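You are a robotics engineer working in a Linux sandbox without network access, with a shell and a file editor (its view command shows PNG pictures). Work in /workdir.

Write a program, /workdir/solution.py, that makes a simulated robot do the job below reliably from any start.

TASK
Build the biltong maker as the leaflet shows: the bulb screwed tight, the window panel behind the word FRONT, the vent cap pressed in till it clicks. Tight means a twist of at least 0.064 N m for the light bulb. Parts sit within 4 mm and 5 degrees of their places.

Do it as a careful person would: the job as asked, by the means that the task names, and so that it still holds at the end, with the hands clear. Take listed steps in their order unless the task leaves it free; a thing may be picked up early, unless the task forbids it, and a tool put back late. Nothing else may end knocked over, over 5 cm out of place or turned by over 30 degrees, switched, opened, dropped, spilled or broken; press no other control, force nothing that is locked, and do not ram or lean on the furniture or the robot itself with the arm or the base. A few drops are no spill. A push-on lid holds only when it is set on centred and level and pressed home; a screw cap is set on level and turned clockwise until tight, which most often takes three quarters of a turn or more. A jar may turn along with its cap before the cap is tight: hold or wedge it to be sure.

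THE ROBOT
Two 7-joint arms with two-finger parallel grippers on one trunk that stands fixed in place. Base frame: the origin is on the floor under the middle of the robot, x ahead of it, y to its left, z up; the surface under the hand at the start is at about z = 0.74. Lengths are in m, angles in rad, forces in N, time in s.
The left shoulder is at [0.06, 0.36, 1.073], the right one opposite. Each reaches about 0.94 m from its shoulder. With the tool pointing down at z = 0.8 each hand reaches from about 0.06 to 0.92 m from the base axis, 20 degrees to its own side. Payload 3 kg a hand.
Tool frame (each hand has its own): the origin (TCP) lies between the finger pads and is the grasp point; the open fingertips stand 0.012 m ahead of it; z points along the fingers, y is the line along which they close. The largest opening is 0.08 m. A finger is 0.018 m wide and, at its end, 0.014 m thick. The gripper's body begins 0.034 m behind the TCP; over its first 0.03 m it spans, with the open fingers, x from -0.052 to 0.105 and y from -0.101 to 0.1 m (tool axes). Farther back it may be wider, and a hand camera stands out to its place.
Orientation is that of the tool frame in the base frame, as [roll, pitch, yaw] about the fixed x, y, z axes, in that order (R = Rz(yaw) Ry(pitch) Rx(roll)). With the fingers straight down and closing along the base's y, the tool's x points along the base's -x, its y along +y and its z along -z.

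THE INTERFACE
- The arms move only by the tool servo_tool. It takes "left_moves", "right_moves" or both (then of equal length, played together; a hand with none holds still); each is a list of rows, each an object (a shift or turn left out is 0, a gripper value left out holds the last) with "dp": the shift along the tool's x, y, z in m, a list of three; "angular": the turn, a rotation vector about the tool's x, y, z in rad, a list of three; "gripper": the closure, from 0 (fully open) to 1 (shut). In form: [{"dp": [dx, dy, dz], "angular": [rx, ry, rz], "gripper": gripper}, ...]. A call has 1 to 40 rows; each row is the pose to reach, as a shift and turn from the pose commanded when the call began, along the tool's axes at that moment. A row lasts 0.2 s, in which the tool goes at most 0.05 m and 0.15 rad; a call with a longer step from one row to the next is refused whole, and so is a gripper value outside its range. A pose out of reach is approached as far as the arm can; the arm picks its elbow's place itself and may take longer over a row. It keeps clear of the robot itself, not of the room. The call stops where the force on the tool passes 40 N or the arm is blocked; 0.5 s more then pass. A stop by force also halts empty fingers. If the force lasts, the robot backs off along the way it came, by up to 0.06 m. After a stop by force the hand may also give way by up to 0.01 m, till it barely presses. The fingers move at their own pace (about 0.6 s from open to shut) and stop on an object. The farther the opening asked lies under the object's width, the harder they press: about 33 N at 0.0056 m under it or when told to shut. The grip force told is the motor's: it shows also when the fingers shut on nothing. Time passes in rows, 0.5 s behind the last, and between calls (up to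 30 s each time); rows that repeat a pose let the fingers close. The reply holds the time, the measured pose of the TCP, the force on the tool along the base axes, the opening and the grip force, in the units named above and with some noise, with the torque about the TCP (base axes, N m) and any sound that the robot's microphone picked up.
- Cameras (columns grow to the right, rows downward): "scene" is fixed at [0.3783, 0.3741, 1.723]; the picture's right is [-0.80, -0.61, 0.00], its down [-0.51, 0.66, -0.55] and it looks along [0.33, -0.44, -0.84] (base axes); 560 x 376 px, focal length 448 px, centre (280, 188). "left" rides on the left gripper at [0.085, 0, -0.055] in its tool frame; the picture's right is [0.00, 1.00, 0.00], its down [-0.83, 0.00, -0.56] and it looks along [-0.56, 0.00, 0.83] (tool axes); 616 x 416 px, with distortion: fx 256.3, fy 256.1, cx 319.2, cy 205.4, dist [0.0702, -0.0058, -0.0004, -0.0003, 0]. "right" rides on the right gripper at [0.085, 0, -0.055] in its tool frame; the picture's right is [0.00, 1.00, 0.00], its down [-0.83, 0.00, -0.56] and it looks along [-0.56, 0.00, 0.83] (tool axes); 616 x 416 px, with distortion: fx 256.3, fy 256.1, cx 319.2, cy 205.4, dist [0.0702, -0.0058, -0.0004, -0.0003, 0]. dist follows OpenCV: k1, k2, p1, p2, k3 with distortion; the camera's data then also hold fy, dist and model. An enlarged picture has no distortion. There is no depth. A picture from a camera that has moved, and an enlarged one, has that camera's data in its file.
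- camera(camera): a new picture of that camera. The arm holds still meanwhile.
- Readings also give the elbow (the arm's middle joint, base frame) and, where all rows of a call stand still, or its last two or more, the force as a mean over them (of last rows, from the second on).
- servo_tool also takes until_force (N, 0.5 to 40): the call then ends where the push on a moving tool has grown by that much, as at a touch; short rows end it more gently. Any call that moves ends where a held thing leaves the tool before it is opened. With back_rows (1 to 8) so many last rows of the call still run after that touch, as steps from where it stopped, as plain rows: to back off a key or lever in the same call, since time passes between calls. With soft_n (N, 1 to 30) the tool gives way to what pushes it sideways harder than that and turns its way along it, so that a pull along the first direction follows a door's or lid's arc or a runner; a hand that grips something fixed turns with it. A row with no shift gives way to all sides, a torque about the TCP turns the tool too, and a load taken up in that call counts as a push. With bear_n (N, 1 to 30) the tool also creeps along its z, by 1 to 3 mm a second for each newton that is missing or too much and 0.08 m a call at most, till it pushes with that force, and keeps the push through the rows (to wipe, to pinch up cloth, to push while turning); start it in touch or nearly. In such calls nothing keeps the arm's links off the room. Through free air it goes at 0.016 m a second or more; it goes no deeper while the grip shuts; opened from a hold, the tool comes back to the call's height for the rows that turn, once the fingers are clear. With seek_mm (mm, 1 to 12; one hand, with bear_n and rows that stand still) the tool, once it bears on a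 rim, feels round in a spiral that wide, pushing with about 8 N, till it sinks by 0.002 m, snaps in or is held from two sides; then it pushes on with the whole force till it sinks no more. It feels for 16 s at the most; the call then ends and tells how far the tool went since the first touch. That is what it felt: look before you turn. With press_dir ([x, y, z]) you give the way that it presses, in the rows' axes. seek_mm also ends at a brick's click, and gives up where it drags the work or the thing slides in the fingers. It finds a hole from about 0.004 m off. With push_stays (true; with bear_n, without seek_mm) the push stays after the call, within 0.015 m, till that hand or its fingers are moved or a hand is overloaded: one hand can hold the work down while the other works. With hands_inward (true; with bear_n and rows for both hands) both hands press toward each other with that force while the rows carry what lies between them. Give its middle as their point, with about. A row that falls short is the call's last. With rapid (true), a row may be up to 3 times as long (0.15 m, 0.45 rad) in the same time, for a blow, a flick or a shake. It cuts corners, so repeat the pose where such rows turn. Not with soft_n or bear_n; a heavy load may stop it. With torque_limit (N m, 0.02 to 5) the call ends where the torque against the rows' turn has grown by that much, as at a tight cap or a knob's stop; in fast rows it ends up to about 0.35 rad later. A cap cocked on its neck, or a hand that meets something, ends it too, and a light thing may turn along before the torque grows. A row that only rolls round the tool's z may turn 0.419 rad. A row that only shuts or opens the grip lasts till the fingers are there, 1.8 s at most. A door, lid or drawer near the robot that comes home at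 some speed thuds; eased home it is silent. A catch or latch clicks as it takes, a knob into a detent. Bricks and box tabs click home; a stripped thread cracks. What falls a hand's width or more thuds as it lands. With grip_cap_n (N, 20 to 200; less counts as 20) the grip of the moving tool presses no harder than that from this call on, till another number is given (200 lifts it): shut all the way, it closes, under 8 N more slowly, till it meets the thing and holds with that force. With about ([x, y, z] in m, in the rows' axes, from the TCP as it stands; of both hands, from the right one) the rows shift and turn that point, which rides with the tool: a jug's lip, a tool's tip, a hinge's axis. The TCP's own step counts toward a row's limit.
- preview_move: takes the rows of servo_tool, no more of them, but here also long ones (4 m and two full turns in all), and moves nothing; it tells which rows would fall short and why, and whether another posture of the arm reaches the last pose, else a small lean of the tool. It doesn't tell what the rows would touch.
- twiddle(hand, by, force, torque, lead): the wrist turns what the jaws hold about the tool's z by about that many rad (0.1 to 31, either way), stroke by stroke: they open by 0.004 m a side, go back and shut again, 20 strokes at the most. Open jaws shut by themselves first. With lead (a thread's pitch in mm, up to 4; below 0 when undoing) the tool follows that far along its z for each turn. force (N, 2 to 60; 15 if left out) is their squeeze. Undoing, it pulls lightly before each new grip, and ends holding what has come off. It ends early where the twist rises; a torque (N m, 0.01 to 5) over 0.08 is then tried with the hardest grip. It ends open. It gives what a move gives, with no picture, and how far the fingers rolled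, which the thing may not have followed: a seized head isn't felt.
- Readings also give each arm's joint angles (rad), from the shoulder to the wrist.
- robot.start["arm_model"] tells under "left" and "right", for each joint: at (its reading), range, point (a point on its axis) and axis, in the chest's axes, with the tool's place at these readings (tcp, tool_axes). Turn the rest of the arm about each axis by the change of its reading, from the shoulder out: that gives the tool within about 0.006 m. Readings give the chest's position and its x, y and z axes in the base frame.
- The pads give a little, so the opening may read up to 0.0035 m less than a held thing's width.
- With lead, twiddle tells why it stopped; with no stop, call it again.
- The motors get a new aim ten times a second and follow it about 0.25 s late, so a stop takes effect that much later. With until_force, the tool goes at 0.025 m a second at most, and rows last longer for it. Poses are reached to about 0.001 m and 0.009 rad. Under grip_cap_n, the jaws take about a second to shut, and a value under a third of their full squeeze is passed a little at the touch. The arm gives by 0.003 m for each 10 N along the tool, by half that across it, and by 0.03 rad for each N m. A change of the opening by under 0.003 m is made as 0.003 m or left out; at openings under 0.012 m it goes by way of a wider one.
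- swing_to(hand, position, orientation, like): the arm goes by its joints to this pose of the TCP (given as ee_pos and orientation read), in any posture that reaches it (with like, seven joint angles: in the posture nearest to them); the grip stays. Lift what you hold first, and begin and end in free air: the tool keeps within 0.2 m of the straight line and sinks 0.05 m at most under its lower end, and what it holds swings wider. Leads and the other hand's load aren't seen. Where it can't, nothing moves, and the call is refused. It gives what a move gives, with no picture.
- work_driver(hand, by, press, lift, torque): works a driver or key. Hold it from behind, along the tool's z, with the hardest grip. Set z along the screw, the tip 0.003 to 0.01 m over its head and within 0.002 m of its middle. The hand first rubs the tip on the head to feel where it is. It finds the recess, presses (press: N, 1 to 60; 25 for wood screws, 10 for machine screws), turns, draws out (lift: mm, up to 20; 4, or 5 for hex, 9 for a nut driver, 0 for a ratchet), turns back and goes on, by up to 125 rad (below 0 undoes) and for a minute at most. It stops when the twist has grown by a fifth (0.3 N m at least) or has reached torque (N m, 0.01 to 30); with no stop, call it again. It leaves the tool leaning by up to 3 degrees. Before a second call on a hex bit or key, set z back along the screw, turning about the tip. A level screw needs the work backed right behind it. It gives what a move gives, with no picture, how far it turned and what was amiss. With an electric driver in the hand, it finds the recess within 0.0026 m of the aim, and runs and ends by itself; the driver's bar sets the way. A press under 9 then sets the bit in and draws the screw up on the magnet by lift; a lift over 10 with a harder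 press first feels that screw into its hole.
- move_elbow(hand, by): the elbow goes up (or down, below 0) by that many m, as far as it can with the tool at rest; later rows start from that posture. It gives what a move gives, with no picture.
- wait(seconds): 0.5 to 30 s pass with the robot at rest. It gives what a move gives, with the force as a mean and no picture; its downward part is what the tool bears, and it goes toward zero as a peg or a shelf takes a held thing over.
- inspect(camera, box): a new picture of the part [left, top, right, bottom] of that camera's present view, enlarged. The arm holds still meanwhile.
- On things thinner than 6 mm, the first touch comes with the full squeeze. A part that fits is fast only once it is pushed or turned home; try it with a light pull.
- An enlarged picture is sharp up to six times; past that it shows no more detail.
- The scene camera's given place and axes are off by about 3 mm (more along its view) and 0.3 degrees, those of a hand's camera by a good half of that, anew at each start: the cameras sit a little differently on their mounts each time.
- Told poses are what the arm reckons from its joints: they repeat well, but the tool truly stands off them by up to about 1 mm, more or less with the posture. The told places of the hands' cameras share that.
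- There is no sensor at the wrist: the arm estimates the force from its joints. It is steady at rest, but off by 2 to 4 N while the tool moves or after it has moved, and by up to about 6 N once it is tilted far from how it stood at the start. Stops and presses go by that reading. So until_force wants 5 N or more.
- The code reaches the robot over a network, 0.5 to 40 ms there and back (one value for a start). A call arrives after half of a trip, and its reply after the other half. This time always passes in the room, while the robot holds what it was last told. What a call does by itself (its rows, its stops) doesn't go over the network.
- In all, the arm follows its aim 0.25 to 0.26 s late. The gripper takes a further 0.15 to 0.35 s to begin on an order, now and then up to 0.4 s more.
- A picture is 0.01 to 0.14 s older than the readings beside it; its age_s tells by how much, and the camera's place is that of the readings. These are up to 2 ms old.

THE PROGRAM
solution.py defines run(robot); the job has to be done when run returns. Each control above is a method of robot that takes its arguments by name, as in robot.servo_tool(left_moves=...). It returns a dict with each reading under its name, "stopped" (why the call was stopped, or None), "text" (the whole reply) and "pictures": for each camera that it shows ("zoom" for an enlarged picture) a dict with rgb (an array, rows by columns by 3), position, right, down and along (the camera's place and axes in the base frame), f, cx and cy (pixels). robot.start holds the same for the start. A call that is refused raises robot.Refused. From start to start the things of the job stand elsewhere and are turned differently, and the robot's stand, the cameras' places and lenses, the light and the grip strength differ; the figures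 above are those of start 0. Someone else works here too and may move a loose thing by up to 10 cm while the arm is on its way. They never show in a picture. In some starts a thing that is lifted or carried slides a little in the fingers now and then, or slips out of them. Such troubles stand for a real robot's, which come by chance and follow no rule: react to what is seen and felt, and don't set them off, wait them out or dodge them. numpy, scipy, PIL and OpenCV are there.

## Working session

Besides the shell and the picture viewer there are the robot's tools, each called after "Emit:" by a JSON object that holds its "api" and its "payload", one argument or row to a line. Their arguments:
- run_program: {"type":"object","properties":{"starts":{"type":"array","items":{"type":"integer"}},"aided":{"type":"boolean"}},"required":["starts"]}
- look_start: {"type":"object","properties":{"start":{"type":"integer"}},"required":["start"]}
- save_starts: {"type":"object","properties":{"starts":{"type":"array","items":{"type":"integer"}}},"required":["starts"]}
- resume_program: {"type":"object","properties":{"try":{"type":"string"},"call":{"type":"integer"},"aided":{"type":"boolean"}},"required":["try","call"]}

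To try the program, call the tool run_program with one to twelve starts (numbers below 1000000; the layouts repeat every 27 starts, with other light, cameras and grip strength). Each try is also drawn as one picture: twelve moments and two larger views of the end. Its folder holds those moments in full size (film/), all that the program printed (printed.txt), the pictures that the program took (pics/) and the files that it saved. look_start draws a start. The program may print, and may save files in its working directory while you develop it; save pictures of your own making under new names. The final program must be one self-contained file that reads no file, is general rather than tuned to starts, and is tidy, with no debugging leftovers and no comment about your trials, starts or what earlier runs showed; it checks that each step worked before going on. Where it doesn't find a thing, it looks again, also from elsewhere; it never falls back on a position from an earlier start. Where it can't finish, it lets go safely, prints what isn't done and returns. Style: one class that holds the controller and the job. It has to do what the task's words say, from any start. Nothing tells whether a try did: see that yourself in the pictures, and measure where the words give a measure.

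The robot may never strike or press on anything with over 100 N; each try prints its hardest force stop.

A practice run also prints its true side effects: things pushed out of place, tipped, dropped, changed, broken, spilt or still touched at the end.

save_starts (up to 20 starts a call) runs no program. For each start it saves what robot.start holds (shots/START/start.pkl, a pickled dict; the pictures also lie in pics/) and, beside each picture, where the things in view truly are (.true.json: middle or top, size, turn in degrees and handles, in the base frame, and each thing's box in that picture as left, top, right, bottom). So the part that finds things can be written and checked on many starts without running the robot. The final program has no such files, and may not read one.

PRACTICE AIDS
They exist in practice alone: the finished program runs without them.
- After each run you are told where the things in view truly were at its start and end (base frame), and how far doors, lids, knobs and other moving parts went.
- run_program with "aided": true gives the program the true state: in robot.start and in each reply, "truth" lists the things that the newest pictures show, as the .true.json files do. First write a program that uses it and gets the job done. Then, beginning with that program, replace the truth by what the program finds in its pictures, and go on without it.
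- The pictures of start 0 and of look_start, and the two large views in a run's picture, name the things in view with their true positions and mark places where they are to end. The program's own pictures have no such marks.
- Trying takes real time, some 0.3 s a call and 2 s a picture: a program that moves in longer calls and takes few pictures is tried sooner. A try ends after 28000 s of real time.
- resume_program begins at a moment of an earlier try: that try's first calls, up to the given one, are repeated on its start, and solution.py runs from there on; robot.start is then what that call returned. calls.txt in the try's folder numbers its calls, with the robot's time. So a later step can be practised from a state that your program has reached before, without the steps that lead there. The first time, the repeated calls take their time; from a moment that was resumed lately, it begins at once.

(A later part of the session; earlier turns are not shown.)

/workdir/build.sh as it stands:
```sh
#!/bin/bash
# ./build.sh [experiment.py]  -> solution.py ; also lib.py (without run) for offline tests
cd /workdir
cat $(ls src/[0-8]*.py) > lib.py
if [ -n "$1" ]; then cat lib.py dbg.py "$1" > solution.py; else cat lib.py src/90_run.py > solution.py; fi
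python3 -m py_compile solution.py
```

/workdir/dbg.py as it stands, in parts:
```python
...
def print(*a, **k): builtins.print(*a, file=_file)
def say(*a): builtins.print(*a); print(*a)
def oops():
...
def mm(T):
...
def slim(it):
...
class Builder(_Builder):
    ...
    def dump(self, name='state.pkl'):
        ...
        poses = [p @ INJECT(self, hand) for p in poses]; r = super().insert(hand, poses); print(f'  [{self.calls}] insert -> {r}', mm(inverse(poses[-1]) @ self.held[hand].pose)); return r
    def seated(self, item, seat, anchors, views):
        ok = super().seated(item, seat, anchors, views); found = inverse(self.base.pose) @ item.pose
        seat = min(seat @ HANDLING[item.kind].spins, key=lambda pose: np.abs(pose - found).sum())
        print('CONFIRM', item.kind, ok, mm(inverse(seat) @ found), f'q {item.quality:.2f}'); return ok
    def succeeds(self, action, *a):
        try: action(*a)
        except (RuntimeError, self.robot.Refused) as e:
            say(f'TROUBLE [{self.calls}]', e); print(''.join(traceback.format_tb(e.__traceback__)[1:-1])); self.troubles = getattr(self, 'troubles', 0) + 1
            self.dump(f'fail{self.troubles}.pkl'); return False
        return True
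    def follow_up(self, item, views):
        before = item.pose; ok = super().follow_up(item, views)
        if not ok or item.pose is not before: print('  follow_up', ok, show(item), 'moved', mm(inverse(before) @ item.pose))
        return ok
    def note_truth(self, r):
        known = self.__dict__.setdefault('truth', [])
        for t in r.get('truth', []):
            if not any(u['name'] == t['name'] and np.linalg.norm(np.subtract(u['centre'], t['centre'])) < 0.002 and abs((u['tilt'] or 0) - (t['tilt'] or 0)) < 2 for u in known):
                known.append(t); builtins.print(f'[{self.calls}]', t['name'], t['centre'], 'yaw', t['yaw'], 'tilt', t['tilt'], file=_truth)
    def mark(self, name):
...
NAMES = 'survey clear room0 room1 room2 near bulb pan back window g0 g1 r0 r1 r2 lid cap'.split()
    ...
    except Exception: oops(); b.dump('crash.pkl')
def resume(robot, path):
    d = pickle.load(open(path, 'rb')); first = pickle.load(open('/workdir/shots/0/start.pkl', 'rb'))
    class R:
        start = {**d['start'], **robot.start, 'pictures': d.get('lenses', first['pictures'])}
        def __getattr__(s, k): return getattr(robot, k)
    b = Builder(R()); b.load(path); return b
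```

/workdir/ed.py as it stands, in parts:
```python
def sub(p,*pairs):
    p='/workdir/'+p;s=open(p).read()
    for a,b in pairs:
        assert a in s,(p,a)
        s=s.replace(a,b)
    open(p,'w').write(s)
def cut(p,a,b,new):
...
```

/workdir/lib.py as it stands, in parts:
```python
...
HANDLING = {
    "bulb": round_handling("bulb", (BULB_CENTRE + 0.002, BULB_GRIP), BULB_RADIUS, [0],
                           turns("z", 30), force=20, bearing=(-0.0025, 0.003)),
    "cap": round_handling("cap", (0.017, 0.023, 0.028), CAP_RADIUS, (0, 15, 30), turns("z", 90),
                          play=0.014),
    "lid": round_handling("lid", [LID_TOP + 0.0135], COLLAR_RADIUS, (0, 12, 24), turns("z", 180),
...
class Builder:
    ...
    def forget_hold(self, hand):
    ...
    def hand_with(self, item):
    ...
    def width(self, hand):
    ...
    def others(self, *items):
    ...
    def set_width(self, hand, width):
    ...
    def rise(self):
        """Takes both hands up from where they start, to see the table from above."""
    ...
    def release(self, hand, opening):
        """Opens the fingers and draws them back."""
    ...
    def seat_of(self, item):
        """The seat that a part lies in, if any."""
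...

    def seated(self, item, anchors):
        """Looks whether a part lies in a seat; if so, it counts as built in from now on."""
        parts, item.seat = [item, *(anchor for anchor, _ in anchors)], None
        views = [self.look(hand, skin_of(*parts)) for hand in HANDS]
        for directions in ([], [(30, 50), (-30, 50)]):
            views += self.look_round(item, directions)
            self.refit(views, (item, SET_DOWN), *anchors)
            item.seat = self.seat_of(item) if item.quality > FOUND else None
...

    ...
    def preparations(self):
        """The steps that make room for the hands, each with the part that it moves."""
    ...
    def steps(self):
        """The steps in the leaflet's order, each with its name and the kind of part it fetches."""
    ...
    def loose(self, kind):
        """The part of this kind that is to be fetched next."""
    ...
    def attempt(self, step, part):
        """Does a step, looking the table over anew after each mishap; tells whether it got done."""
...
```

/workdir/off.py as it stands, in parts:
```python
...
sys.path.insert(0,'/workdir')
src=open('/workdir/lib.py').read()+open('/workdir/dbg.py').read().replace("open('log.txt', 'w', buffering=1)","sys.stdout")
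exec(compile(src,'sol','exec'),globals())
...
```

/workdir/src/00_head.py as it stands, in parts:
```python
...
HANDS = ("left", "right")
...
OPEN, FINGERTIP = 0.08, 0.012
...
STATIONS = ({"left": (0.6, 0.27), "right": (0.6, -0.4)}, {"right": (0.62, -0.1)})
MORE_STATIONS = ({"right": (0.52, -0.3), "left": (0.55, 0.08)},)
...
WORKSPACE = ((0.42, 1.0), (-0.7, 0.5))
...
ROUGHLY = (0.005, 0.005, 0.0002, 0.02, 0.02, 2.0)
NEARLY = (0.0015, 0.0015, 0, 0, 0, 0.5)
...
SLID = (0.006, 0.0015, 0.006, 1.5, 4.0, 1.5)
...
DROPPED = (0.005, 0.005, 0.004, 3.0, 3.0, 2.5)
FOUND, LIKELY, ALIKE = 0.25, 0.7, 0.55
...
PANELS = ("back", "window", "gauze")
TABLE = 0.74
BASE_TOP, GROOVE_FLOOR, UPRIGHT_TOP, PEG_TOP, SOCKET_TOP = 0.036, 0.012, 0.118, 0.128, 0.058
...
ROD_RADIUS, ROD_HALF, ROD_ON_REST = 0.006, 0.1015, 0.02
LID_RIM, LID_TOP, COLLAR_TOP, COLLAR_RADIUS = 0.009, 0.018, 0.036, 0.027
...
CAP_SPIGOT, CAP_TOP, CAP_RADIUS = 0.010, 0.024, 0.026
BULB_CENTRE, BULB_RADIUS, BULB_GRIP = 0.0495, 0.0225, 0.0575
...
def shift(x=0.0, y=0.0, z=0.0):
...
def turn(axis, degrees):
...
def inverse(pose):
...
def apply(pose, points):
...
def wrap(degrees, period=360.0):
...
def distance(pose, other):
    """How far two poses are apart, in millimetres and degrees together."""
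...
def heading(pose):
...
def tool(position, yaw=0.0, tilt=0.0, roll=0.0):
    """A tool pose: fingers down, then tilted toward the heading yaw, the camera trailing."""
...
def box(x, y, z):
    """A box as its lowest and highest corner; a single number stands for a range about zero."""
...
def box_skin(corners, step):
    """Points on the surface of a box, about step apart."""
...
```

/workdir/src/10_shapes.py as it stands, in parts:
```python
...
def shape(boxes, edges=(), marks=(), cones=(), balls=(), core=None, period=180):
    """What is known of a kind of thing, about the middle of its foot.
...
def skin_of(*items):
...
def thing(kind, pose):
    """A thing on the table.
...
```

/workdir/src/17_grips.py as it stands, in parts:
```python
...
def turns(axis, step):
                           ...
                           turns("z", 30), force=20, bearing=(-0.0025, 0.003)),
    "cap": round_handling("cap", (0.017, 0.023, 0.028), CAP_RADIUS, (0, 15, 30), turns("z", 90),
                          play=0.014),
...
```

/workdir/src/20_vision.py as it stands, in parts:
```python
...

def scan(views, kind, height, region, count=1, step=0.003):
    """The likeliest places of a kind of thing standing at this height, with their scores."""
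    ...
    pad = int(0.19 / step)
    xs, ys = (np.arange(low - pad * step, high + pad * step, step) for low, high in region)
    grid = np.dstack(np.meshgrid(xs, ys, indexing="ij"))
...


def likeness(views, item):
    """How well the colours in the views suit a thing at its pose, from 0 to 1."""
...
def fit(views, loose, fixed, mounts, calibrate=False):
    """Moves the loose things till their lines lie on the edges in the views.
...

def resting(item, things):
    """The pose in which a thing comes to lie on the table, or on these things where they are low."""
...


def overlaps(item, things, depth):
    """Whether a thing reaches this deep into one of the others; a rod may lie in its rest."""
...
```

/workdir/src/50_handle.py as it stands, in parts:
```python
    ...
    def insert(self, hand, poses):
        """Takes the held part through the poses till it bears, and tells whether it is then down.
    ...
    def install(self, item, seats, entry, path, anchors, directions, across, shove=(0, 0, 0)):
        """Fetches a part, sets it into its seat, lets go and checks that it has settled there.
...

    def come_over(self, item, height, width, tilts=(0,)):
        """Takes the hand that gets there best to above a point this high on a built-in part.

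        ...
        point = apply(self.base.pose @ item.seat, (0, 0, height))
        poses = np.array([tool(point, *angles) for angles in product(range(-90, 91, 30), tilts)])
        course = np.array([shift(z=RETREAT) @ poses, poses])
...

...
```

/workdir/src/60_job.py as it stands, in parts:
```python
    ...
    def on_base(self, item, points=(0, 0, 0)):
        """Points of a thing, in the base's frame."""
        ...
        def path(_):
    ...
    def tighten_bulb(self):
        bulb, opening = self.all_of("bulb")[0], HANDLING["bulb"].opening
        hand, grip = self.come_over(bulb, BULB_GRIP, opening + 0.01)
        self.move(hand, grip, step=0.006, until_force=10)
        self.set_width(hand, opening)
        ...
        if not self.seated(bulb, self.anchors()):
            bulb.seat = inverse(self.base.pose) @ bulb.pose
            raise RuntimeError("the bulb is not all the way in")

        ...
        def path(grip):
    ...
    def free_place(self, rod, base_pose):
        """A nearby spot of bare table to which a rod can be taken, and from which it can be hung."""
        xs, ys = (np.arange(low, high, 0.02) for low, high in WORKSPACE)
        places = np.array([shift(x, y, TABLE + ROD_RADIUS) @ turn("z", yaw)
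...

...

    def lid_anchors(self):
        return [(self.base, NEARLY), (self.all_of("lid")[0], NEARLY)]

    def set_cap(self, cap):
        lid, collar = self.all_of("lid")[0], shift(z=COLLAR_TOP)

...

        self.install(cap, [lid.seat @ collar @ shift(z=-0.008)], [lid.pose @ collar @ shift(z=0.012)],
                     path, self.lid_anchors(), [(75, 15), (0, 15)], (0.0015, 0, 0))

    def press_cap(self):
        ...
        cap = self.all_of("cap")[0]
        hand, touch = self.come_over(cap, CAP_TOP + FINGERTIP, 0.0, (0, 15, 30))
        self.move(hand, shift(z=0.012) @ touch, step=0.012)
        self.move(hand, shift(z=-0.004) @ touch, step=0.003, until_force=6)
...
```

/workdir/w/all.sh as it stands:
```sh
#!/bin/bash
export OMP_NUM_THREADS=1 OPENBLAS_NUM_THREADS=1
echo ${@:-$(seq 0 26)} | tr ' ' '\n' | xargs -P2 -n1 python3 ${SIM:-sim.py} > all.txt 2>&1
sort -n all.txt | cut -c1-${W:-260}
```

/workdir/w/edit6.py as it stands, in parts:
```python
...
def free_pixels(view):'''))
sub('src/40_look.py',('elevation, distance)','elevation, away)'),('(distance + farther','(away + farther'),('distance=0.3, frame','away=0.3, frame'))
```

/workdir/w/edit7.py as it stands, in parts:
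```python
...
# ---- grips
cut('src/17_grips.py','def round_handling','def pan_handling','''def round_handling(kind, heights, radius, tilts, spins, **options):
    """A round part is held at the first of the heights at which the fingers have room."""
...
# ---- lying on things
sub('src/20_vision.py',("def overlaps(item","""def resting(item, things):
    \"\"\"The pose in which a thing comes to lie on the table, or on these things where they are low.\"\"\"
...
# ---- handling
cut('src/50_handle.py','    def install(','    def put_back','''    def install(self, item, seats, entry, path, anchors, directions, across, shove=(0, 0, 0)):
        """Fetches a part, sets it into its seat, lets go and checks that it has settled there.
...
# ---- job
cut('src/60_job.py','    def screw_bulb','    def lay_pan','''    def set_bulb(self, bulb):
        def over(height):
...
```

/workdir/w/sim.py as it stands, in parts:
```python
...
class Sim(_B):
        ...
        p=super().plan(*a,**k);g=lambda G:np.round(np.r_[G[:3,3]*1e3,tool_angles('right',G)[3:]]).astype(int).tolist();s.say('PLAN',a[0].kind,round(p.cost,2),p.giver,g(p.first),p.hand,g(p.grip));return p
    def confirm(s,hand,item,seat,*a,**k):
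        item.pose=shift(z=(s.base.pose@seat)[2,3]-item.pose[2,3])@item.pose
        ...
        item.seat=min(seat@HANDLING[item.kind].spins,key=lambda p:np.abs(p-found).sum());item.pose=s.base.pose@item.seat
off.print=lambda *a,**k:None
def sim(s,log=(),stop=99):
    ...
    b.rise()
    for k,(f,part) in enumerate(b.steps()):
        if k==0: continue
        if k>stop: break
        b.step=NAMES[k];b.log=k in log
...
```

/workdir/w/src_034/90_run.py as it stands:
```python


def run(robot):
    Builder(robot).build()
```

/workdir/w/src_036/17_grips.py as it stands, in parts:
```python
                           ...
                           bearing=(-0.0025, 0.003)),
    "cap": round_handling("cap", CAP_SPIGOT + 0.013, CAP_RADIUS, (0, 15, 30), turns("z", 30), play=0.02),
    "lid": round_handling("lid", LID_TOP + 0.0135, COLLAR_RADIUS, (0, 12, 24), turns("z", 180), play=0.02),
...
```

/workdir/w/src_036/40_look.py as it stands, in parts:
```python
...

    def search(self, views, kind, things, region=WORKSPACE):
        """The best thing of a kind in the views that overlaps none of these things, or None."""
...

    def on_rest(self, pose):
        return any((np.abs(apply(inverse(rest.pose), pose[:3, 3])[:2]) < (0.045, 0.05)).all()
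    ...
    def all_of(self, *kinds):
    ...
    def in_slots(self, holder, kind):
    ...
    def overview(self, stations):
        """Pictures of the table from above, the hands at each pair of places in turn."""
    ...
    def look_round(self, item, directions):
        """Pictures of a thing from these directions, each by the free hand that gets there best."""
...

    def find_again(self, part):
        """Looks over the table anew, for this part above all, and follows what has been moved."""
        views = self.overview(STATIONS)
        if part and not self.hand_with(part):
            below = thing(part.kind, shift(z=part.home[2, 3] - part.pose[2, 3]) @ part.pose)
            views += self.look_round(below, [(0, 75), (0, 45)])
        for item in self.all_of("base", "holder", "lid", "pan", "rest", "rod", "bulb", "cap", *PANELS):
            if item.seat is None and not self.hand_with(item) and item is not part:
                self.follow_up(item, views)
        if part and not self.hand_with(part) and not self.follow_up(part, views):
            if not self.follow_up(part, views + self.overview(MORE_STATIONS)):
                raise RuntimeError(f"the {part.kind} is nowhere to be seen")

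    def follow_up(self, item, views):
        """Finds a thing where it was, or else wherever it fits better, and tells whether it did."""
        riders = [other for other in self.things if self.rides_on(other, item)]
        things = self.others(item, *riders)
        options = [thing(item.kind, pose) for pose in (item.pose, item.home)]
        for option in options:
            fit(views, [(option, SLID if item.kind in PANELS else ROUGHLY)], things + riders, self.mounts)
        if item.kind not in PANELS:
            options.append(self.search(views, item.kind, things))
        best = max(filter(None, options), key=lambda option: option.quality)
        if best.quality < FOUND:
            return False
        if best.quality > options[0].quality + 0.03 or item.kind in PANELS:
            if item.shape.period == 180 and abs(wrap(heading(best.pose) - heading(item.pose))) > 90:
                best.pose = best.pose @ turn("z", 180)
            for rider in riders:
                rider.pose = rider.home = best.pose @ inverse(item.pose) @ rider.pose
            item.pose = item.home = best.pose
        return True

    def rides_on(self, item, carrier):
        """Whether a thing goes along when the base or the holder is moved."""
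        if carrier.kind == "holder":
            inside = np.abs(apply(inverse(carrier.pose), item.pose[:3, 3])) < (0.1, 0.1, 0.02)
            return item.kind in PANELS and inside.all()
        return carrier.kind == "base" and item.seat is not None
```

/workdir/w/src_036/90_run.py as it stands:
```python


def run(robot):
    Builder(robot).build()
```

```bash
cd /workdir && cat > w/edit8.py <<'E'
import sys; sys.path.insert(0,'/workdir')
from ed import *
sub('src/17_grips.py',('(0, 15, 30), turns("z", 90),','(0, 15, 30), turns("z", 30),'))
cut('src/20_vision.py','def resting(','def overlaps(','''def resting(item, things, ceiling):
    """The pose in which a thing comes to lie on the table, or on what is under the ceiling."""
    reach, depth = item.shape.skin.max(0), item.shape.skin[:, 2].min()
    foot = box_skin(box(reach[0], reach[1], (depth, depth)), 0.008)
    foot = foot if item.shape.period else foot[np.hypot(*foot.T[:2]) < reach[0]]
    place = shift(*item.pose[:2, 3]) @ turn("z", heading(item.pose))
    tops = np.full(len(foot), TABLE)
    for other in things:
        spots = apply(inverse(other.pose) @ place, foot)[:, :2]
        for low, high in other.shape.boxes + (0, 0, other.pose[2, 3]):
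            over = ((low[:2] < spots) & (spots < high[:2])).all(1) & (high[2] < ceiling)
            tops[over] = np.maximum(tops[over], high[2])
    leans = [turn("xy", angles) for angles in product(sorted(range(-16, 17, 2), key=abs), repeat=2)]
    heights = [round((tops - apply(lean, foot)[:, 2]).max(), 4) for lean in leans]
    return shift(z=min(heights)) @ place @ leans[np.argmin(heights)]


''')
cut('src/40_look.py','    def search(','    def on_rest','''    def search(self, views, kind, things, level=TABLE, dropped=False):
        """The best thing of a kind in the views that overlaps none of these things, or None.

        It stands at the given level, or, if it was dropped, on whatever lies about there.
        """
        height = level + {"bulb": 0.004, "rod": 0.013}.get(kind, 0)
        guesses, found = [], []
        for score, pose in scan(views, kind, height, {"rod": 20, "holder": 10}.get(kind, 3)):
            if kind == "rod":
                pose[2, 3] = level + (ROD_ON_REST if self.on_rest(pose) else ROD_RADIUS)
            if score > LIKELY:
                guesses.append((thing(kind, pose), ROUGHLY))
                lying = resting(thing(kind, pose), things, level + 0.04) if dropped else pose
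                if distance(lying, pose) > 2:
                    guesses.append((thing(kind, lying), DROPPED))
        for item, sigma in guesses:
            if not overlaps(item, things, 0.012):
                standing = self.in_slots(item, "window") if kind == "holder" else []
                fit(views, [(item, sigma)], things + standing, self.mounts)
                score = likeness(views, item)
                if score > ALIKE and item.quality > FOUND and not overlaps(item, things, 0.003):
                    found.append((score * item.quality, item))
        return max(found, key=lambda pair: pair[0])[1] if found else None

''')
sub('src/20_vision.py',("def scan(views, kind, height, region, count=1, step=0.003):","def scan(views, kind, height, count, step=0.003):"),
("for low, high in region)","for low, high in WORKSPACE)"))
cut('src/40_look.py','    def find_again(','    def rides_on','''    def find_again(self, part):
        """Looks over the table anew, for this part above all, and follows what has been moved."""
        lost = part if part and not self.hand_with(part) else None
        views = self.overview(STATIONS)
        if lost:
            lost.pose = resting(lost, self.others(lost), skin_of(lost)[:, 2].min() + 0.003)
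            views += self.look_round(lost, [(0, 75), (0, 45)])
        for item in self.all_of("base", "holder", "lid", "pan", "rest", "rod", "bulb", "cap", *PANELS):
            if item.seat is None and not self.hand_with(item) and item is not lost:
                self.follow_up(item, views)
        if lost and not self.follow_up(lost, views, dropped=True):
            if not self.follow_up(lost, views + self.overview(MORE_STATIONS), dropped=True):
                raise RuntimeError(f"the {lost.kind} is nowhere to be seen")

    def follow_up(self, item, views, dropped=False):
        """Finds a thing where it was, or else wherever it fits better, and tells whether it did."""
        riders = [other for other in self.things if self.rides_on(other, item)]
        things = self.others(item, *riders)
        guesses = [(item.home, SLID if item.kind in PANELS else ROUGHLY)]
        levels = [TABLE]
        if dropped:
            misses = shift(), shift(z=0.01), shift(0.017, 0, 0.01), shift(-0.017, 0, 0.01)
            guesses += [(self.base.pose @ miss @ seat, DROPPED) for miss in misses for seat in item.seats]
            guesses.append((item.pose, DROPPED))
            levels += [lid.pose[2, 3] + LID_TOP for lid in self.all_of("lid") if lid.seat is not None]
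        options = [thing(item.kind, pose) for pose, _ in guesses]
        for option, (_, sigma) in zip(options, guesses):
            fit(views, [(option, sigma)], things + riders, self.mounts)
        options[1:] = [option for option in options[1:] if not overlaps(option, things, 0.004)]
        if item.kind not in PANELS:
            options += filter(None, (self.search(views, item.kind, things, level, dropped) for level in levels))
        best = max(options, key=lambda option: option.quality + 0.03 * (option is options[0]))
        if best.quality > FOUND and (dropped or best is not options[0] or item.kind in PANELS):
            if item.shape.period == 180 and abs(wrap(heading(best.pose) - heading(item.home))) > 90:
                best.pose = best.pose @ turn("z", 180)
            for rider in riders:
                rider.pose = rider.home = best.pose @ inverse(item.pose) @ rider.pose
            item.pose = item.home = best.pose
        return best.quality > FOUND

''')
cut('src/50_handle.py','    def come_over','        poses = np.array([tool(point','''    def come_over(self, item, point, width, tilts=(0,)):
        """Takes the hand that gets there best to above a point of a built-in part.

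        It gives the hand, and the tool's pose at that point.
        """
''')
sub('src/60_job.py',
("""        hand, grip = self.come_over(bulb, BULB_GRIP, opening + 0.01)
""","""        foot = SOCKET_TOP + np.clip(self.on_base(bulb)[2] - SOCKET_TOP + 0.002, -0.019, -0.01)
        point = apply(self.base.pose, (0, 0, foot + BULB_GRIP))
        hand, grip = self.come_over(bulb, point, opening + 0.01)
"""),
("""            bulb.seat = inverse(self.base.pose) @ bulb.pose
""",""),
("""        hand, touch = self.come_over(cap, CAP_TOP + FINGERTIP, 0.0, (0, 15, 30))
""","""        point = apply(self.base.pose @ cap.seat, (0, 0, CAP_TOP + FINGERTIP))
        hand, touch = self.come_over(cap, point, 0.0, (0, 15, 30))
"""),
("""        self.install(cap, [lid.seat @ collar @ shift(z=-0.008)], [lid.pose @ collar @ shift(z=0.012)],
                     path, self.lid_anchors(), [(75, 15), (0, 15)], (0.0015, 0, 0))
""","""        seat, entry = lid.seat @ collar @ shift(z=-0.008), [lid.pose @ collar @ shift(z=0.012)]
        self.install(cap, [seat], entry, path, [(self.base, NEARLY), (lid, NEARLY)],
                     [(75, 15), (0, 15)], (0.0015, 0, 0))
"""),
("""    def lid_anchors(self):
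        return [(self.base, NEARLY), (self.all_of("lid")[0], NEARLY)]

""",""))
E
python3 w/edit8.py && ./build.sh && grep -n "\.home" src/*.py | cut -c1-150
```

```text
src/40_look.py:234:        guesses = [(item.home, SLID if item.kind in PANELS else ROUGHLY)]
src/40_look.py:249:            if item.shape.period == 180 and abs(wrap(heading(best.pose) - heading(item.home))) > 90:
src/40_look.py:252:                rider.pose = rider.home = best.pose @ inverse(item.pose) @ rider.pose
src/40_look.py:253:            item.pose = item.home = best.pose
src/50_handle.py:89:            item.home = goal @ inverse(grip)
src/50_handle.py:247:        way = np.array([*self.lifting(thing(item.kind, item.home))[::-1], item.home]) @ item.pivot
```

```bash
cd /workdir && cat > w/edit9.py <<'E'
import sys; sys.path.insert(0,'/workdir')
from ed import *
cut('src/40_look.py','    def find_again(','    def rides_on','''    def find_again(self, part):
        """Looks over the table anew, for this part above all, and follows what has been moved."""
        lost = part if part and not self.hand_with(part) else None
        views = self.overview(STATIONS)
        if lost:
            views += self.look_round(thing(lost.kind, self.landings(lost)[0]), [(0, 75), (0, 45)])
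        for item in self.all_of("base", "holder", "lid", "pan", "rest", "rod", "bulb", "cap", *PANELS):
            if item.seat is None and not self.hand_with(item) and item is not lost:
                self.follow_up(item, views)
        if lost and not self.follow_up(lost, views, dropped=True):
            if not self.follow_up(lost, views + self.overview(MORE_STATIONS), dropped=True):
                raise RuntimeError(f"the {lost.kind} is nowhere to be seen")

    def landings(self, item):
        """Where a part may have fallen: straight down from where it was last, or in or by a seat."""
        below = resting(item, self.others(item), skin_of(item)[:, 2].min() + 0.003)
        misses = shift(), shift(z=0.01), shift(0.017, 0, 0.01), shift(-0.017, 0, 0.01)
        return [below, *(self.base.pose @ miss @ seat for miss in misses for seat in item.seats)]

    def follow_up(self, item, views, dropped=False):
        """Finds a thing where it was, or else wherever it fits better, and tells whether it did."""
        riders = [other for other in self.things if self.rides_on(other, item)]
        things, levels = self.others(item, *riders), [TABLE]
        guesses = [(pose, SLID if item.kind in PANELS else ROUGHLY) for pose in (item.pose, item.home)]
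        if dropped:
            guesses += [(pose, DROPPED) for pose in self.landings(item)]
            levels += [lid.pose[2, 3] + LID_TOP for lid in self.all_of("lid") if lid.seat is not None]
        options = [thing(item.kind, pose) for pose, _ in guesses]
        for option, (_, sigma) in zip(options, guesses):
            fit(views, [(option, sigma)], things + riders, self.mounts)
        options[2:] = [option for option in options[2:] if not overlaps(option, things, 0.004)]
        if item.kind not in PANELS:
            options += [self.search(views, item.kind, things, level, dropped) for level in levels]
        best = max(filter(None, options), key=lambda option: option.quality + 0.03 * (option is options[0]))
        if best.quality > FOUND and (dropped or best is not options[0] or item.kind in PANELS):
            if item.shape.period == 180 and abs(wrap(heading(best.pose) - heading(item.pose))) > 90:
                best.pose = best.pose @ turn("z", 180)
            for rider in riders:
                rider.pose = rider.home = best.pose @ inverse(item.pose) @ rider.pose
            item.pose = item.home = best.pose
        return best.quality > FOUND

''')
# development harness
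s=open('/workdir/dbg.py').read()
i=s.index("    def seated(self");j=s.index("    def succeeds(")
s=s[:i]+'''    def seated(self, item, anchors):
        ok = super().seated(item, anchors); found = inverse(self.base.pose) @ item.pose
        seat = min((s @ p for s in item.seats for p in HANDLING[item.kind].spins), key=lambda pose: np.abs(pose - found).sum())
        print('CONFIRM', item.kind, ok, mm(inverse(seat) @ found), f'q {item.quality:.2f}'); return ok
'''+s[j:]
s=s.replace("def follow_up(self, item, views):","def follow_up(self, item, views, dropped=False):").replace("ok = super().follow_up(item, views)","ok = super().follow_up(item, views, dropped)")
s=s.replace("if not ok or item.pose is not before: print('  follow_up'","if not ok or item.pose is not before: print(f'  [{self.calls}] follow_up'")
s=s.replace("        before = item.pose; ok = super().follow_up","        if dropped: self.keep_search(item, views)\n        before = item.pose; ok = super().follow_up")
s=s.replace("    def note_truth(",'''    def keep_search(self, item, views):
        n = self.searches = getattr(self, 'searches', 0) + 1; self.dump(f'search{n}.pkl')
        pickle.dump(dict(item=[t is item for t in self.things].index(True), views=[{**{a: b for a, b in vars(v).items() if a not in ('light', 'maps', 'hands')}, 'hands': [slim(h) for h in v.hands]} for v in views]), open(f'search{n}v.pkl', 'wb'))
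        print(f'  [{self.calls}] SEARCH {n} {item.kind}')
    def note_truth(''')
i=s.index("NAMES = ");j=s.index("def resume(")
s=s[:i]+'''NAMES = 'survey clear room0 room1 room2 near bulb tight pan back window g0 g1 r0 r1 r2 lid cap press'.split()
def all_steps(b, first=0):
    "pairs of step and part, with their numbers"
    if first <= 0: yield 0, b.survey, None
    if first <= 5:
        for k, (step, part) in enumerate(b.preparations(), 1):
            if k >= first: yield k, step, part
    for k, (_, step, kind) in enumerate(b.steps(), 6):
        if k >= first: yield k, step, b.loose(kind)
def job(b, first=0, last=99, go_on=False):
    try:
        failed = []
        for k, step, part in all_steps(b, first):
            if k > last: return
            if not b.attempt(step, part):
                say('FAILED', NAMES[k]); failed.append(NAMES[k])
                if go_on and part and part.kind == 'rod': b.things = b.others(part)
                elif not 0 < k < 6: break
            b.mark('s%d' % k); print('====', NAMES[k])
        for hand in HANDS: b.succeeds(b.park, hand)
        say('failed:', failed, f'calls {b.calls} t {b.now["t"]:.0f}')
    except Exception: oops(); b.dump('crash.pkl')
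'''+s[j:]
open('/workdir/dbg.py','w').write(s)
s=open('/workdir/w/sim.py').read()
i=s.index("    def confirm(");j=s.index("off.print=")
s=s[:i]+'''    def release(s,hand,*a):
        item=s.held[hand]
        if item and item.seats: item.pose=shift(z=(s.base.pose@item.seats[0])[2,3]-item.pose[2,3])@item.pose;P=item.pose
        super().release(hand,*a)
        if item and item.seats: item.pose=P
    def seated(s,item,anchors):
        item.seat=s.seat_of(item);assert item.seat is not None,item.kind
        item.pose=s.base.pose@item.seat;return True
'''+s[j:]
s=s.replace("    for k,(f,part) in enumerate(b.steps()):\n        if k==0: continue\n","    for k,f,part in all_steps(b,1):\n")
open('/workdir/w/sim.py','w').write(s)
E
python3 w/edit9.py && ./build.sh && cd w && OMP_NUM_THREADS=1 python3 sim.py 4 - 6 7 13 14 15 17 18 | grep "PLAN\|calls"
```

```text
    PLAN bulb 0.0 right [0, 0, 52, 0, 0, 0] right [0, 0, 52, 0, 0, 0]
    PLAN rod 0.61 right [0, 0, 6, -90, 0, 0] right [0, 0, 6, -90, 0, 0]
    PLAN rod 0.5 right [0, 0, 6, 90, 0, 0] right [0, 0, 6, 90, 0, 0]
    PLAN rod 0.0 right [0, 0, -1, 90, 0, 0] right [0, 0, -1, 90, 0, 0]
    PLAN cap 0.0 right [0, 0, 17, 0, 0, 0] right [0, 0, 17, 0, 0, 0]
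 4 [ 0.719 -0.07 ] ok calls 339 swings 7 t 664 cpu 46 {} []
```

```bash
cd /workdir && cat > e17.py <<'E'
_B2 = Builder
class Builder(_B2):
    "lets rods and the cap go once each, somewhere on the way, to try the recovery"
    def grasp(self, hand, item, *a):
        super().grasp(hand, item, *a)
        self.fuse = None
        if item.kind in ('rod', 'cap') and item.seats and not getattr(item, 'tested', False):
            item.tested = True; self.fuse = int(self.rng.integers(14, 75))
    def follow(self, hand, path, **k):
        if self.held[hand] and getattr(self, 'fuse', None) is not None:
            if self.fuse <= len(path):
                n, self.fuse, item = self.fuse, None, self.held[hand]
                super().follow(hand, path[:n], **k); w = self.width(hand)
                say(f'LET GO [{self.calls}]', item.kind, np.round(self.on_base(item), 3), round(wrap(heading(item.pose) - heading(self.base.pose), 180)))
                self.forget_hold(hand); self.set_width(hand, w + 0.016); raise RuntimeError('let go')
            self.fuse -= len(path)
        return super().follow(hand, path, **k)
def run(robot):
    b=Builder(robot); b.rng=np.random.default_rng(int(robot.start['pictures']['scene']['rgb'].sum())); b.rise(); job(b, go_on=True)
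E
./build.sh e17.py; cd w; (./all.sh > all_out.txt 2>&1 &)
```

```text
(no output)
```

Emit:
{"api": "run_program", "payload": {
  "starts": [86,87,88,89,90,91,92,93],
  "aided": true
}}

```text
start 86: the program did not end by itself; ended at 722 s after 276 calls; force stops 0; side effects: none; picture: runs/037_start86/film.png
truly, at the start (base frame, m): back panel middle [0.677, 0.261, 0.866], turned 2.0 degrees; window panel middle [0.68, 0.157, 0.866], turned 2.0 degrees; gauze panel middle [0.679, 0.215, 0.865], turned 2.0 degrees; gauze panel middle [0.681, 0.111, 0.865], turned 2.0 degrees; drip pan middle [0.52, -0.43, 0.749], turned -85.0 degrees; hanging rod middle [0.498, -0.105, 0.76], turned -90.0 degrees; hanging rod middle [0.466, -0.15, 0.746], turned -92.0 degrees; hanging rod middle [0.568, -0.104, 0.76], turned -90.0 degrees; vented lid middle [0.712, -0.406, 0.758], turned -92.0 degrees; light bulb middle [0.493, 0.048, 0.78], turned -98.0 degrees; vent cap middle [0.555, -0.274, 0.752], turned -101.0 degrees; panel holder middle [0.679, 0.18, 0.758], turned -88.0 degrees; bulb stand middle [0.493, 0.048, 0.752], turned -98.0 degrees; rod rest middle [0.532, -0.105, 0.75], turned -90.0 degrees; grooved base middle [0.695, -0.12, 0.804], turned -90.0 degrees
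truly, at the end (base frame, m): back panel middle [0.762, -0.12, 0.869], turned -90.0 degrees; window panel middle [0.626, -0.12, 0.869], turned -90.0 degrees; gauze panel middle [0.693, -0.018, 0.869], turned -180.0 degrees; gauze panel middle [0.693, -0.225, 0.87], turned 0.0 degrees; drip pan middle [0.692, -0.117, 0.867], turned 90.0 degrees; hanging rod middle [0.498, -0.105, 0.76], turned -90.0 degrees; hanging rod middle [0.58, -0.602, 0.746], turned 180.0 degrees; hanging rod middle [0.682, -0.145, 0.923], turned -108.0 degrees; vented lid middle [0.712, -0.406, 0.758], turned -92.0 degrees; light bulb middle [0.694, -0.12, 0.815], turned -98.0 degrees; vent cap middle [0.555, -0.274, 0.752], turned -101.0 degrees
LET GO [244] rod [ 0.015 -0.062  0.279] -10
TROUBLE [245] let go
TROUBLE [266] the fingers didn't get round the rod

start 87: the program ran to its end; ended at 540 s after 207 calls; force stops 2, the hardest at 47 N; side effects: bd cup tipped; bd rod on the floor; bd cup on the floor; picture: runs/037_start87/film.png
truly, at the start (base frame, m): back panel middle [0.795, 0.435, 0.866], turned 16.0 degrees; window panel middle [0.824, 0.335, 0.866], turned 16.0 degrees; gauze panel middle [0.808, 0.39, 0.865], turned 16.0 degrees; gauze panel middle [0.837, 0.29, 0.865], turned 16.0 degrees; drip pan middle [0.694, -0.316, 0.749], turned -106.0 degrees; hanging rod middle [0.597, 0.045, 0.76], turned -91.0 degrees; hanging rod middle [0.632, 0.044, 0.76], turned -91.0 degrees; hanging rod middle [0.667, 0.043, 0.76], turned -91.0 degrees; vented lid middle [0.893, -0.294, 0.758], turned 82.0 degrees; light bulb middle [0.612, 0.261, 0.78], turned -71.0 degrees; vent cap middle [0.649, -0.125, 0.752], turned -94.0 degrees; bulb stand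 middle [0.612, 0.261, 0.752], turned -71.0 degrees; panel holder middle [0.818, 0.357, 0.758], turned -74.0 degrees
truly, at the end (base frame, m): back panel middle [0.754, 0.385, 0.886], turned -81.0 degrees; window panel middle [0.682, 0.34, 0.865], turned 4.0 degrees; gauze panel middle [0.677, 0.405, 0.865], turned 4.0 degrees; gauze panel middle [0.684, 0.294, 0.824], turned 4.0 degrees; drip pan middle [0.774, 0.034, 0.867], turned -89.0 degrees; hanging rod middle [0.597, 0.045, 0.76], turned -91.0 degrees; hanging rod middle [0.318, 0.566, 0.006], turned -74.0 degrees; hanging rod middle [0.68, -0.48, 0.746], turned -180.0 degrees; vented lid middle [0.893, -0.294, 0.758], turned 82.0 degrees; light bulb middle [0.775, 0.032, 0.815], turned -69.0 degrees; vent cap middle [0.649, -0.125, 0.752], turned -94.0 degrees
TROUBLE [154] the left hand was stopped on its way
TROUBLE [159] the left hand was stopped on its way
TROUBLE [173] the left hand finds no clear way
TROUBLE [186] the left hand finds no clear way
TROUBLE [199] the left hand finds no clear way
FAILED back
failed: ['back'] calls 207 t 540

start 88: the program ran to its end; ended at 1415 s after 623 calls; force stops 0; side effects: none; picture: runs/037_start88/film.png
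truly, at the start (base frame, m): back panel middle [0.828, 0.324, 0.866], turned -6.0 degrees; window panel middle [0.818, 0.22, 0.866], turned -6.0 degrees; gauze panel middle [0.823, 0.278, 0.865], turned -6.0 degrees; gauze panel middle [0.813, 0.174, 0.865], turned -6.0 degrees; drip pan middle [0.635, -0.381, 0.749], turned -89.0 degrees; hanging rod middle [0.578, -0.03, 0.746], turned -97.0 degrees; hanging rod middle [0.636, -0.073, 0.76], turned -92.0 degrees; hanging rod middle [0.671, -0.075, 0.76], turned -92.0 degrees; vented lid middle [0.842, -0.482, 0.758], turned 0.0 degrees; light bulb middle [0.624, 0.075, 0.78], turned -83.0 degrees; vent cap middle [0.593, -0.23, 0.752], turned -100.0 degrees; bulb stand middle [0.624, 0.075, 0.752], turned -83.0 degrees; panel holder middle [0.82, 0.243, 0.758], turned -96.0 degrees; rod rest middle [0.635, -0.073, 0.75], turned -92.0 degrees; grooved base middle [0.795, -0.07, 0.804], turned -90.0 degrees
truly, at the end (base frame, m): back panel middle [0.844, -0.074, 0.869], turned -90.0 degrees; window panel middle [0.709, -0.073, 0.869], turned -90.0 degrees; gauze panel middle [0.777, 0.03, 0.87], turned 180.0 degrees; gauze panel middle [0.776, -0.174, 0.869], turned 0.0 degrees; drip pan middle [0.777, -0.072, 0.867], turned -90.0 degrees; hanging rod middle [0.741, -0.073, 0.971], turned -90.0 degrees; hanging rod middle [0.811, -0.073, 0.971], turned -90.0 degrees; hanging rod middle [0.816, -0.29, 0.746], turned 45.0 degrees; vented lid middle [0.775, -0.072, 0.995], turned 90.0 degrees; light bulb middle [0.777, -0.072, 0.815], turned -82.0 degrees; vent cap middle [0.775, -0.072, 1.016], turned -95.0 degrees
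TROUBLE [118] the pan slipped out of the fingers
LET GO [313] rod [-0.015 -0.211  0.275] -35
TROUBLE [314] let go
LET GO [362] rod [ 0.041 -0.217  0.248] -45
TROUBLE [363] let go
TROUBLE [386] the fingers didn't get round the rod
TROUBLE [405] the fingers didn't get round the rod
TROUBLE [424] the fingers didn't get round the rod
TROUBLE [443] the fingers didn't get round the rod
FAILED r1
LET GO [464] rod [-0.035  0.     0.242] 0
TROUBLE [465] let go
LET GO [528] cap [0.   0.   0.27] 0
TROUBLE [529] let go
TROUBLE [559] the cap has slid in the fingers
TROUBLE [591] the cap has slid in the fingers
TROUBLE [603] the cap is not where it was seen
TROUBLE [621] the fingers didn't get round the cap
FAILED cap
failed: ['r1', 'cap'] calls 623 t 1415

start 89: the program ran to its end; ended at 969 s after 408 calls; force stops 0; side effects: none; picture: runs/037_start89/film.png
truly, at the start (base frame, m): back panel middle [0.744, 0.334, 0.866], turned 18.0 degrees; window panel middle [0.776, 0.235, 0.866], turned 18.0 degrees; gauze panel middle [0.758, 0.29, 0.865], turned 18.0 degrees; gauze panel middle [0.79, 0.191, 0.865], turned 18.0 degrees; drip pan middle [0.57, -0.315, 0.749], turned -94.0 degrees; hanging rod middle [0.509, -0.02, 0.76], turned -91.0 degrees; hanging rod middle [0.464, -0.001, 0.746], turned 87.0 degrees; hanging rod middle [0.579, -0.021, 0.76], turned -91.0 degrees; vented lid middle [0.752, -0.305, 0.758], turned -98.0 degrees; light bulb middle [0.522, 0.159, 0.78], turned -88.0 degrees; vent cap middle [0.49, -0.17, 0.752], turned -87.0 degrees; bulb stand middle [0.522, 0.159, 0.752], turned -88.0 degrees; panel holder middle [0.769, 0.256, 0.758], turned -72.0 degrees; grooved base middle [0.695, -0.02, 0.804], turned -90.0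 degrees; rod rest middle [0.544, -0.021, 0.75], turned -91.0 degrees
truly, at the end (base frame, m): back panel middle [0.76, -0.02, 0.869], turned -90.0 degrees; window panel middle [0.625, -0.019, 0.869], turned -91.0 degrees; gauze panel middle [0.694, 0.083, 0.869], turned 180.0 degrees; gauze panel middle [0.693, -0.122, 0.869], turned 0.0 degrees; drip pan middle [0.693, -0.018, 0.867], turned -91.0 degrees; hanging rod middle [0.694, -0.018, 0.971], turned -90.0 degrees; hanging rod middle [0.729, -0.019, 0.971], turned -90.0 degrees; vented lid middle [0.692, -0.02, 0.995], turned -90.0 degrees; light bulb middle [0.693, -0.02, 0.815], turned -88.0 degrees; vent cap middle [0.692, -0.02, 1.015], turned -87.0 degrees
LET GO [226] rod [0.036 0.001 0.28 ] 0
TROUBLE [227] let go
LET GO [261] rod [-0.034  0.007  0.256] -1
TROUBLE [262] let go
LET GO [295] rod [-0.     0.004  0.25 ] 0
TROUBLE [296] let go
TROUBLE [320] the right hand was stopped on its way
TROUBLE [321] the lid slipped out of the fingers
LET GO [383] cap [-0.   -0.    0.27] 0
TROUBLE [384] let go
failed: [] calls 408 t 969

start 90: the program ran to its end; ended at 701 s after 268 calls; force stops 0; side effects: none; picture: runs/037_start90/film.png
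truly, at the start (base frame, m): back panel middle [0.783, 0.327, 0.866], turned 9.0 degrees; window panel middle [0.799, 0.225, 0.866], turned 9.0 degrees; gauze panel middle [0.79, 0.282, 0.865], turned 9.0 degrees; gauze panel middle [0.806, 0.179, 0.865], turned 9.0 degrees; drip pan middle [0.666, -0.399, 0.749], turned 102.0 degrees; hanging rod middle [0.562, -0.064, 0.746], turned -98.0 degrees; hanging rod middle [0.64, -0.052, 0.76], turned -93.0 degrees; hanging rod middle [0.675, -0.053, 0.76], turned -93.0 degrees; vented lid middle [0.853, -0.443, 0.758], turned -91.0 degrees; light bulb middle [0.602, 0.136, 0.78], turned -84.0 degrees; vent cap middle [0.654, -0.2, 0.752], turned -98.0 degrees; bulb stand middle [0.602, 0.136, 0.752], turned -84.0 degrees; panel holder middle [0.796, 0.247, 0.758], turned -81.0 degrees; rod rest middle [0.639, -0.052, 0.75], turned -93.0 degrees
truly, at the end (base frame, m): back panel middle [0.788, 0.332, 0.879], turned 8.0 degrees; window panel middle [0.799, 0.225, 0.866], turned 9.0 degrees; gauze panel middle [0.79, 0.282, 0.865], turned 9.0 degrees; gauze panel middle [0.806, 0.179, 0.865], turned 9.0 degrees; drip pan middle [0.784, -0.068, 0.867], turned 89.0 degrees; hanging rod middle [0.562, -0.064, 0.746], turned -98.0 degrees; hanging rod middle [0.68, -0.621, 0.746], turned 180.0 degrees; hanging rod middle [0.601, 0.358, 0.746], turned -90.0 degrees; vented lid middle [0.853, -0.443, 0.758], turned -91.0 degrees; light bulb middle [0.783, -0.071, 0.815], turned -83.0 degrees; vent cap middle [0.654, -0.2, 0.752], turned -98.0 degrees
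TROUBLE [173] the right hand finds no clear way
TROUBLE [193] the fingers didn't get round the back
TROUBLE [214] the fingers didn't get round the back
TROUBLE [236] the fingers didn't get round the back
TROUBLE [258] the back has slid in the fingers
FAILED back
failed: ['back'] calls 268 t 701

start 91: the program ran to its end; ended at 865 s after 338 calls; force stops 0; side effects: none; picture: runs/037_start91/film.png
truly, at the start (base frame, m): back panel middle [0.763, 0.291, 0.866], turned -6.0 degrees; window panel middle [0.752, 0.188, 0.866], turned -6.0 degrees; gauze panel middle [0.758, 0.245, 0.865], turned -6.0 degrees; gauze panel middle [0.747, 0.142, 0.865], turned -6.0 degrees; drip pan middle [0.665, -0.429, 0.749], turned -93.0 degrees; hanging rod middle [0.573, -0.264, 0.746], turned 89.0 degrees; hanging rod middle [0.631, -0.12, 0.76], turned -90.0 degrees; hanging rod middle [0.666, -0.12, 0.76], turned -90.0 degrees; vented lid middle [0.85, -0.408, 0.758], turned -87.0 degrees; light bulb middle [0.585, 0.036, 0.78], turned -101.0 degrees; vent cap middle [0.663, -0.278, 0.752], turned -86.0 degrees; bulb stand middle [0.585, 0.036, 0.752], turned -101.0 degrees; panel holder middle [0.754, 0.21, 0.758], turned -96.0 degrees; rod rest middle [0.63, -0.12, 0.75], turned -90.0 degrees
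truly, at the end (base frame, m): back panel middle [0.8, 0.292, 0.882], turned -6.0 degrees; window panel middle [0.752, 0.188, 0.866], turned -6.0 degrees; gauze panel middle [0.758, 0.246, 0.865], turned -6.0 degrees; gauze panel middle [0.747, 0.142, 0.865], turned -6.0 degrees; drip pan middle [0.77, -0.119, 0.867], turned -90.0 degrees; hanging rod middle [0.573, -0.264, 0.746], turned 89.0 degrees; hanging rod middle [0.679, -0.601, 0.746], turned 180.0 degrees; hanging rod middle [0.679, -0.66, 0.746], turned -180.0 degrees; vented lid middle [0.85, -0.408, 0.758], turned -87.0 degrees; light bulb middle [0.77, -0.122, 0.815], turned -100.0 degrees; vent cap middle [0.663, -0.278, 0.752], turned -86.0 degrees
TROUBLE [36] the rod slipped out of the fingers
TROUBLE [190] the back has slid in the fingers
TROUBLE [236] the fingers didn't get round the back
TROUBLE [258] the fingers didn't get round the back
TROUBLE [283] the back has slid in the fingers
TROUBLE [330] the back has slid in the fingers
FAILED back
failed: ['back'] calls 338 t 865

start 92: the program ran to its end; ended at 1256 s after 535 calls; force stops 0; side effects: none; picture: runs/037_start92/film.png
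truly, at the start (base frame, m): back panel middle [0.787, 0.444, 0.866], turned 18.0 degrees; window panel middle [0.819, 0.346, 0.866], turned 18.0 degrees; gauze panel middle [0.801, 0.4, 0.865], turned 18.0 degrees; gauze panel middle [0.833, 0.302, 0.865], turned 18.0 degrees; drip pan middle [0.635, -0.286, 0.749], turned 85.0 degrees; hanging rod middle [0.587, 0.03, 0.76], turned -78.0 degrees; hanging rod middle [0.621, 0.037, 0.76], turned -78.0 degrees; hanging rod middle [0.655, 0.044, 0.76], turned -78.0 degrees; vented lid middle [0.868, -0.25, 0.758], turned -99.0 degrees; light bulb middle [0.594, 0.25, 0.78], turned -66.0 degrees; vent cap middle [0.624, -0.13, 0.752], turned -119.0 degrees
truly, at the end (base frame, m): back panel middle [0.843, 0.035, 0.869], turned -89.0 degrees; window panel middle [0.708, 0.032, 0.869], turned -89.0 degrees; gauze panel middle [0.773, 0.136, 0.869], turned -179.0 degrees; gauze panel middle [0.777, -0.068, 0.869], turned 1.0 degrees; drip pan middle [0.775, 0.035, 0.867], turned 91.0 degrees; hanging rod middle [0.775, 0.034, 0.971], turned -89.0 degrees; hanging rod middle [0.81, 0.035, 0.971], turned -89.0 degrees; hanging rod middle [0.74, 0.033, 0.971], turned -89.0 degrees; vented lid middle [0.775, 0.035, 0.995], turned -88.0 degrees; light bulb middle [0.775, 0.033, 0.815], turned -64.0 degrees; vent cap middle [0.772, 0.035, 1.021], turned -114.0 degrees
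TROUBLE [249] the rod is not where it was seen
LET GO [268] rod [-0.16   0.393  0.081] -1
TROUBLE [269] let go
LET GO [317] rod [-0.082 -0.413  0.268] -55
TROUBLE [318] let go
TROUBLE [338] the fingers didn't get round the rod
LET GO [396] rod [0.    0.    0.259] 1
TROUBLE [397] let go
LET GO [461] cap [-0.001 -0.     0.273] 0
TROUBLE [462] let go
TROUBLE [477] the cap is not where it was seen
TROUBLE [490] the cap is not where it was seen
TROUBLE [520] the cap has slid in the fingers
TROUBLE [533] the cap is not where it was seen
FAILED cap
failed: ['cap'] calls 535 t 1256

start 93: the program ran to its end; ended at 316 s after 136 calls; force stops 0; side effects: none; picture: runs/037_start93/film.png
truly, at the start (base frame, m): back panel middle [0.767, 0.386, 0.866], turned 23.0 degrees; window panel middle [0.808, 0.291, 0.866], turned 23.0 degrees; gauze panel middle [0.785, 0.344, 0.865], turned 23.0 degrees; gauze panel middle [0.826, 0.248, 0.865], turned 23.0 degrees; drip pan middle [0.595, -0.326, 0.749], turned -92.0 degrees; hanging rod middle [0.51, -0.065, 0.746], turned 95.0 degrees; hanging rod middle [0.581, -0.02, 0.76], turned -90.0 degrees; hanging rod middle [0.616, -0.02, 0.76], turned -90.0 degrees; vented lid middle [0.767, -0.325, 0.758], turned -98.0 degrees; light bulb middle [0.548, 0.18, 0.78], turned -113.0 degrees; vent cap middle [0.576, -0.167, 0.752], turned -78.0 degrees; bulb stand middle [0.548, 0.18, 0.752], turned -113.0 degrees; rod rest middle [0.58, -0.02, 0.75], turned -90.0 degrees; grooved base middle [0.745, -0.02, 0.804], turned -90.0 degrees; panel holder middle [0.799, 0.311, 0.758], turned -67.0 degrees
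truly, at the end (base frame, m): back panel middle [0.767, 0.386, 0.866], turned 23.0 degrees; window panel middle [0.808, 0.291, 0.866], turned 23.0 degrees; gauze panel middle [0.785, 0.344, 0.865], turned 23.0 degrees; gauze panel middle [0.826, 0.248, 0.865], turned 23.0 degrees; drip pan middle [0.595, -0.326, 0.749], turned -92.0 degrees; hanging rod middle [0.51, -0.065, 0.746], turned 95.0 degrees; hanging rod middle [0.581, -0.02, 0.76], turned -90.0 degrees; hanging rod middle [0.64, -0.501, 0.746], turned -180.0 degrees; vented lid middle [0.767, -0.325, 0.758], turned -98.0 degrees; light bulb middle [0.719, 0.144, 0.757], turned -130.0 degrees; vent cap middle [0.576, -0.167, 0.752], turned -78.0 degrees
TROUBLE [74] the bulb has slid in the fingers
TROUBLE [89] the bulb is not where it was seen
TROUBLE [104] the bulb is nowhere to be seen
TROUBLE [119] the bulb is nowhere to be seen
TROUBLE [134] the bulb is nowhere to be seen
FAILED bulb
failed: ['bulb'] calls 136 t 316
```

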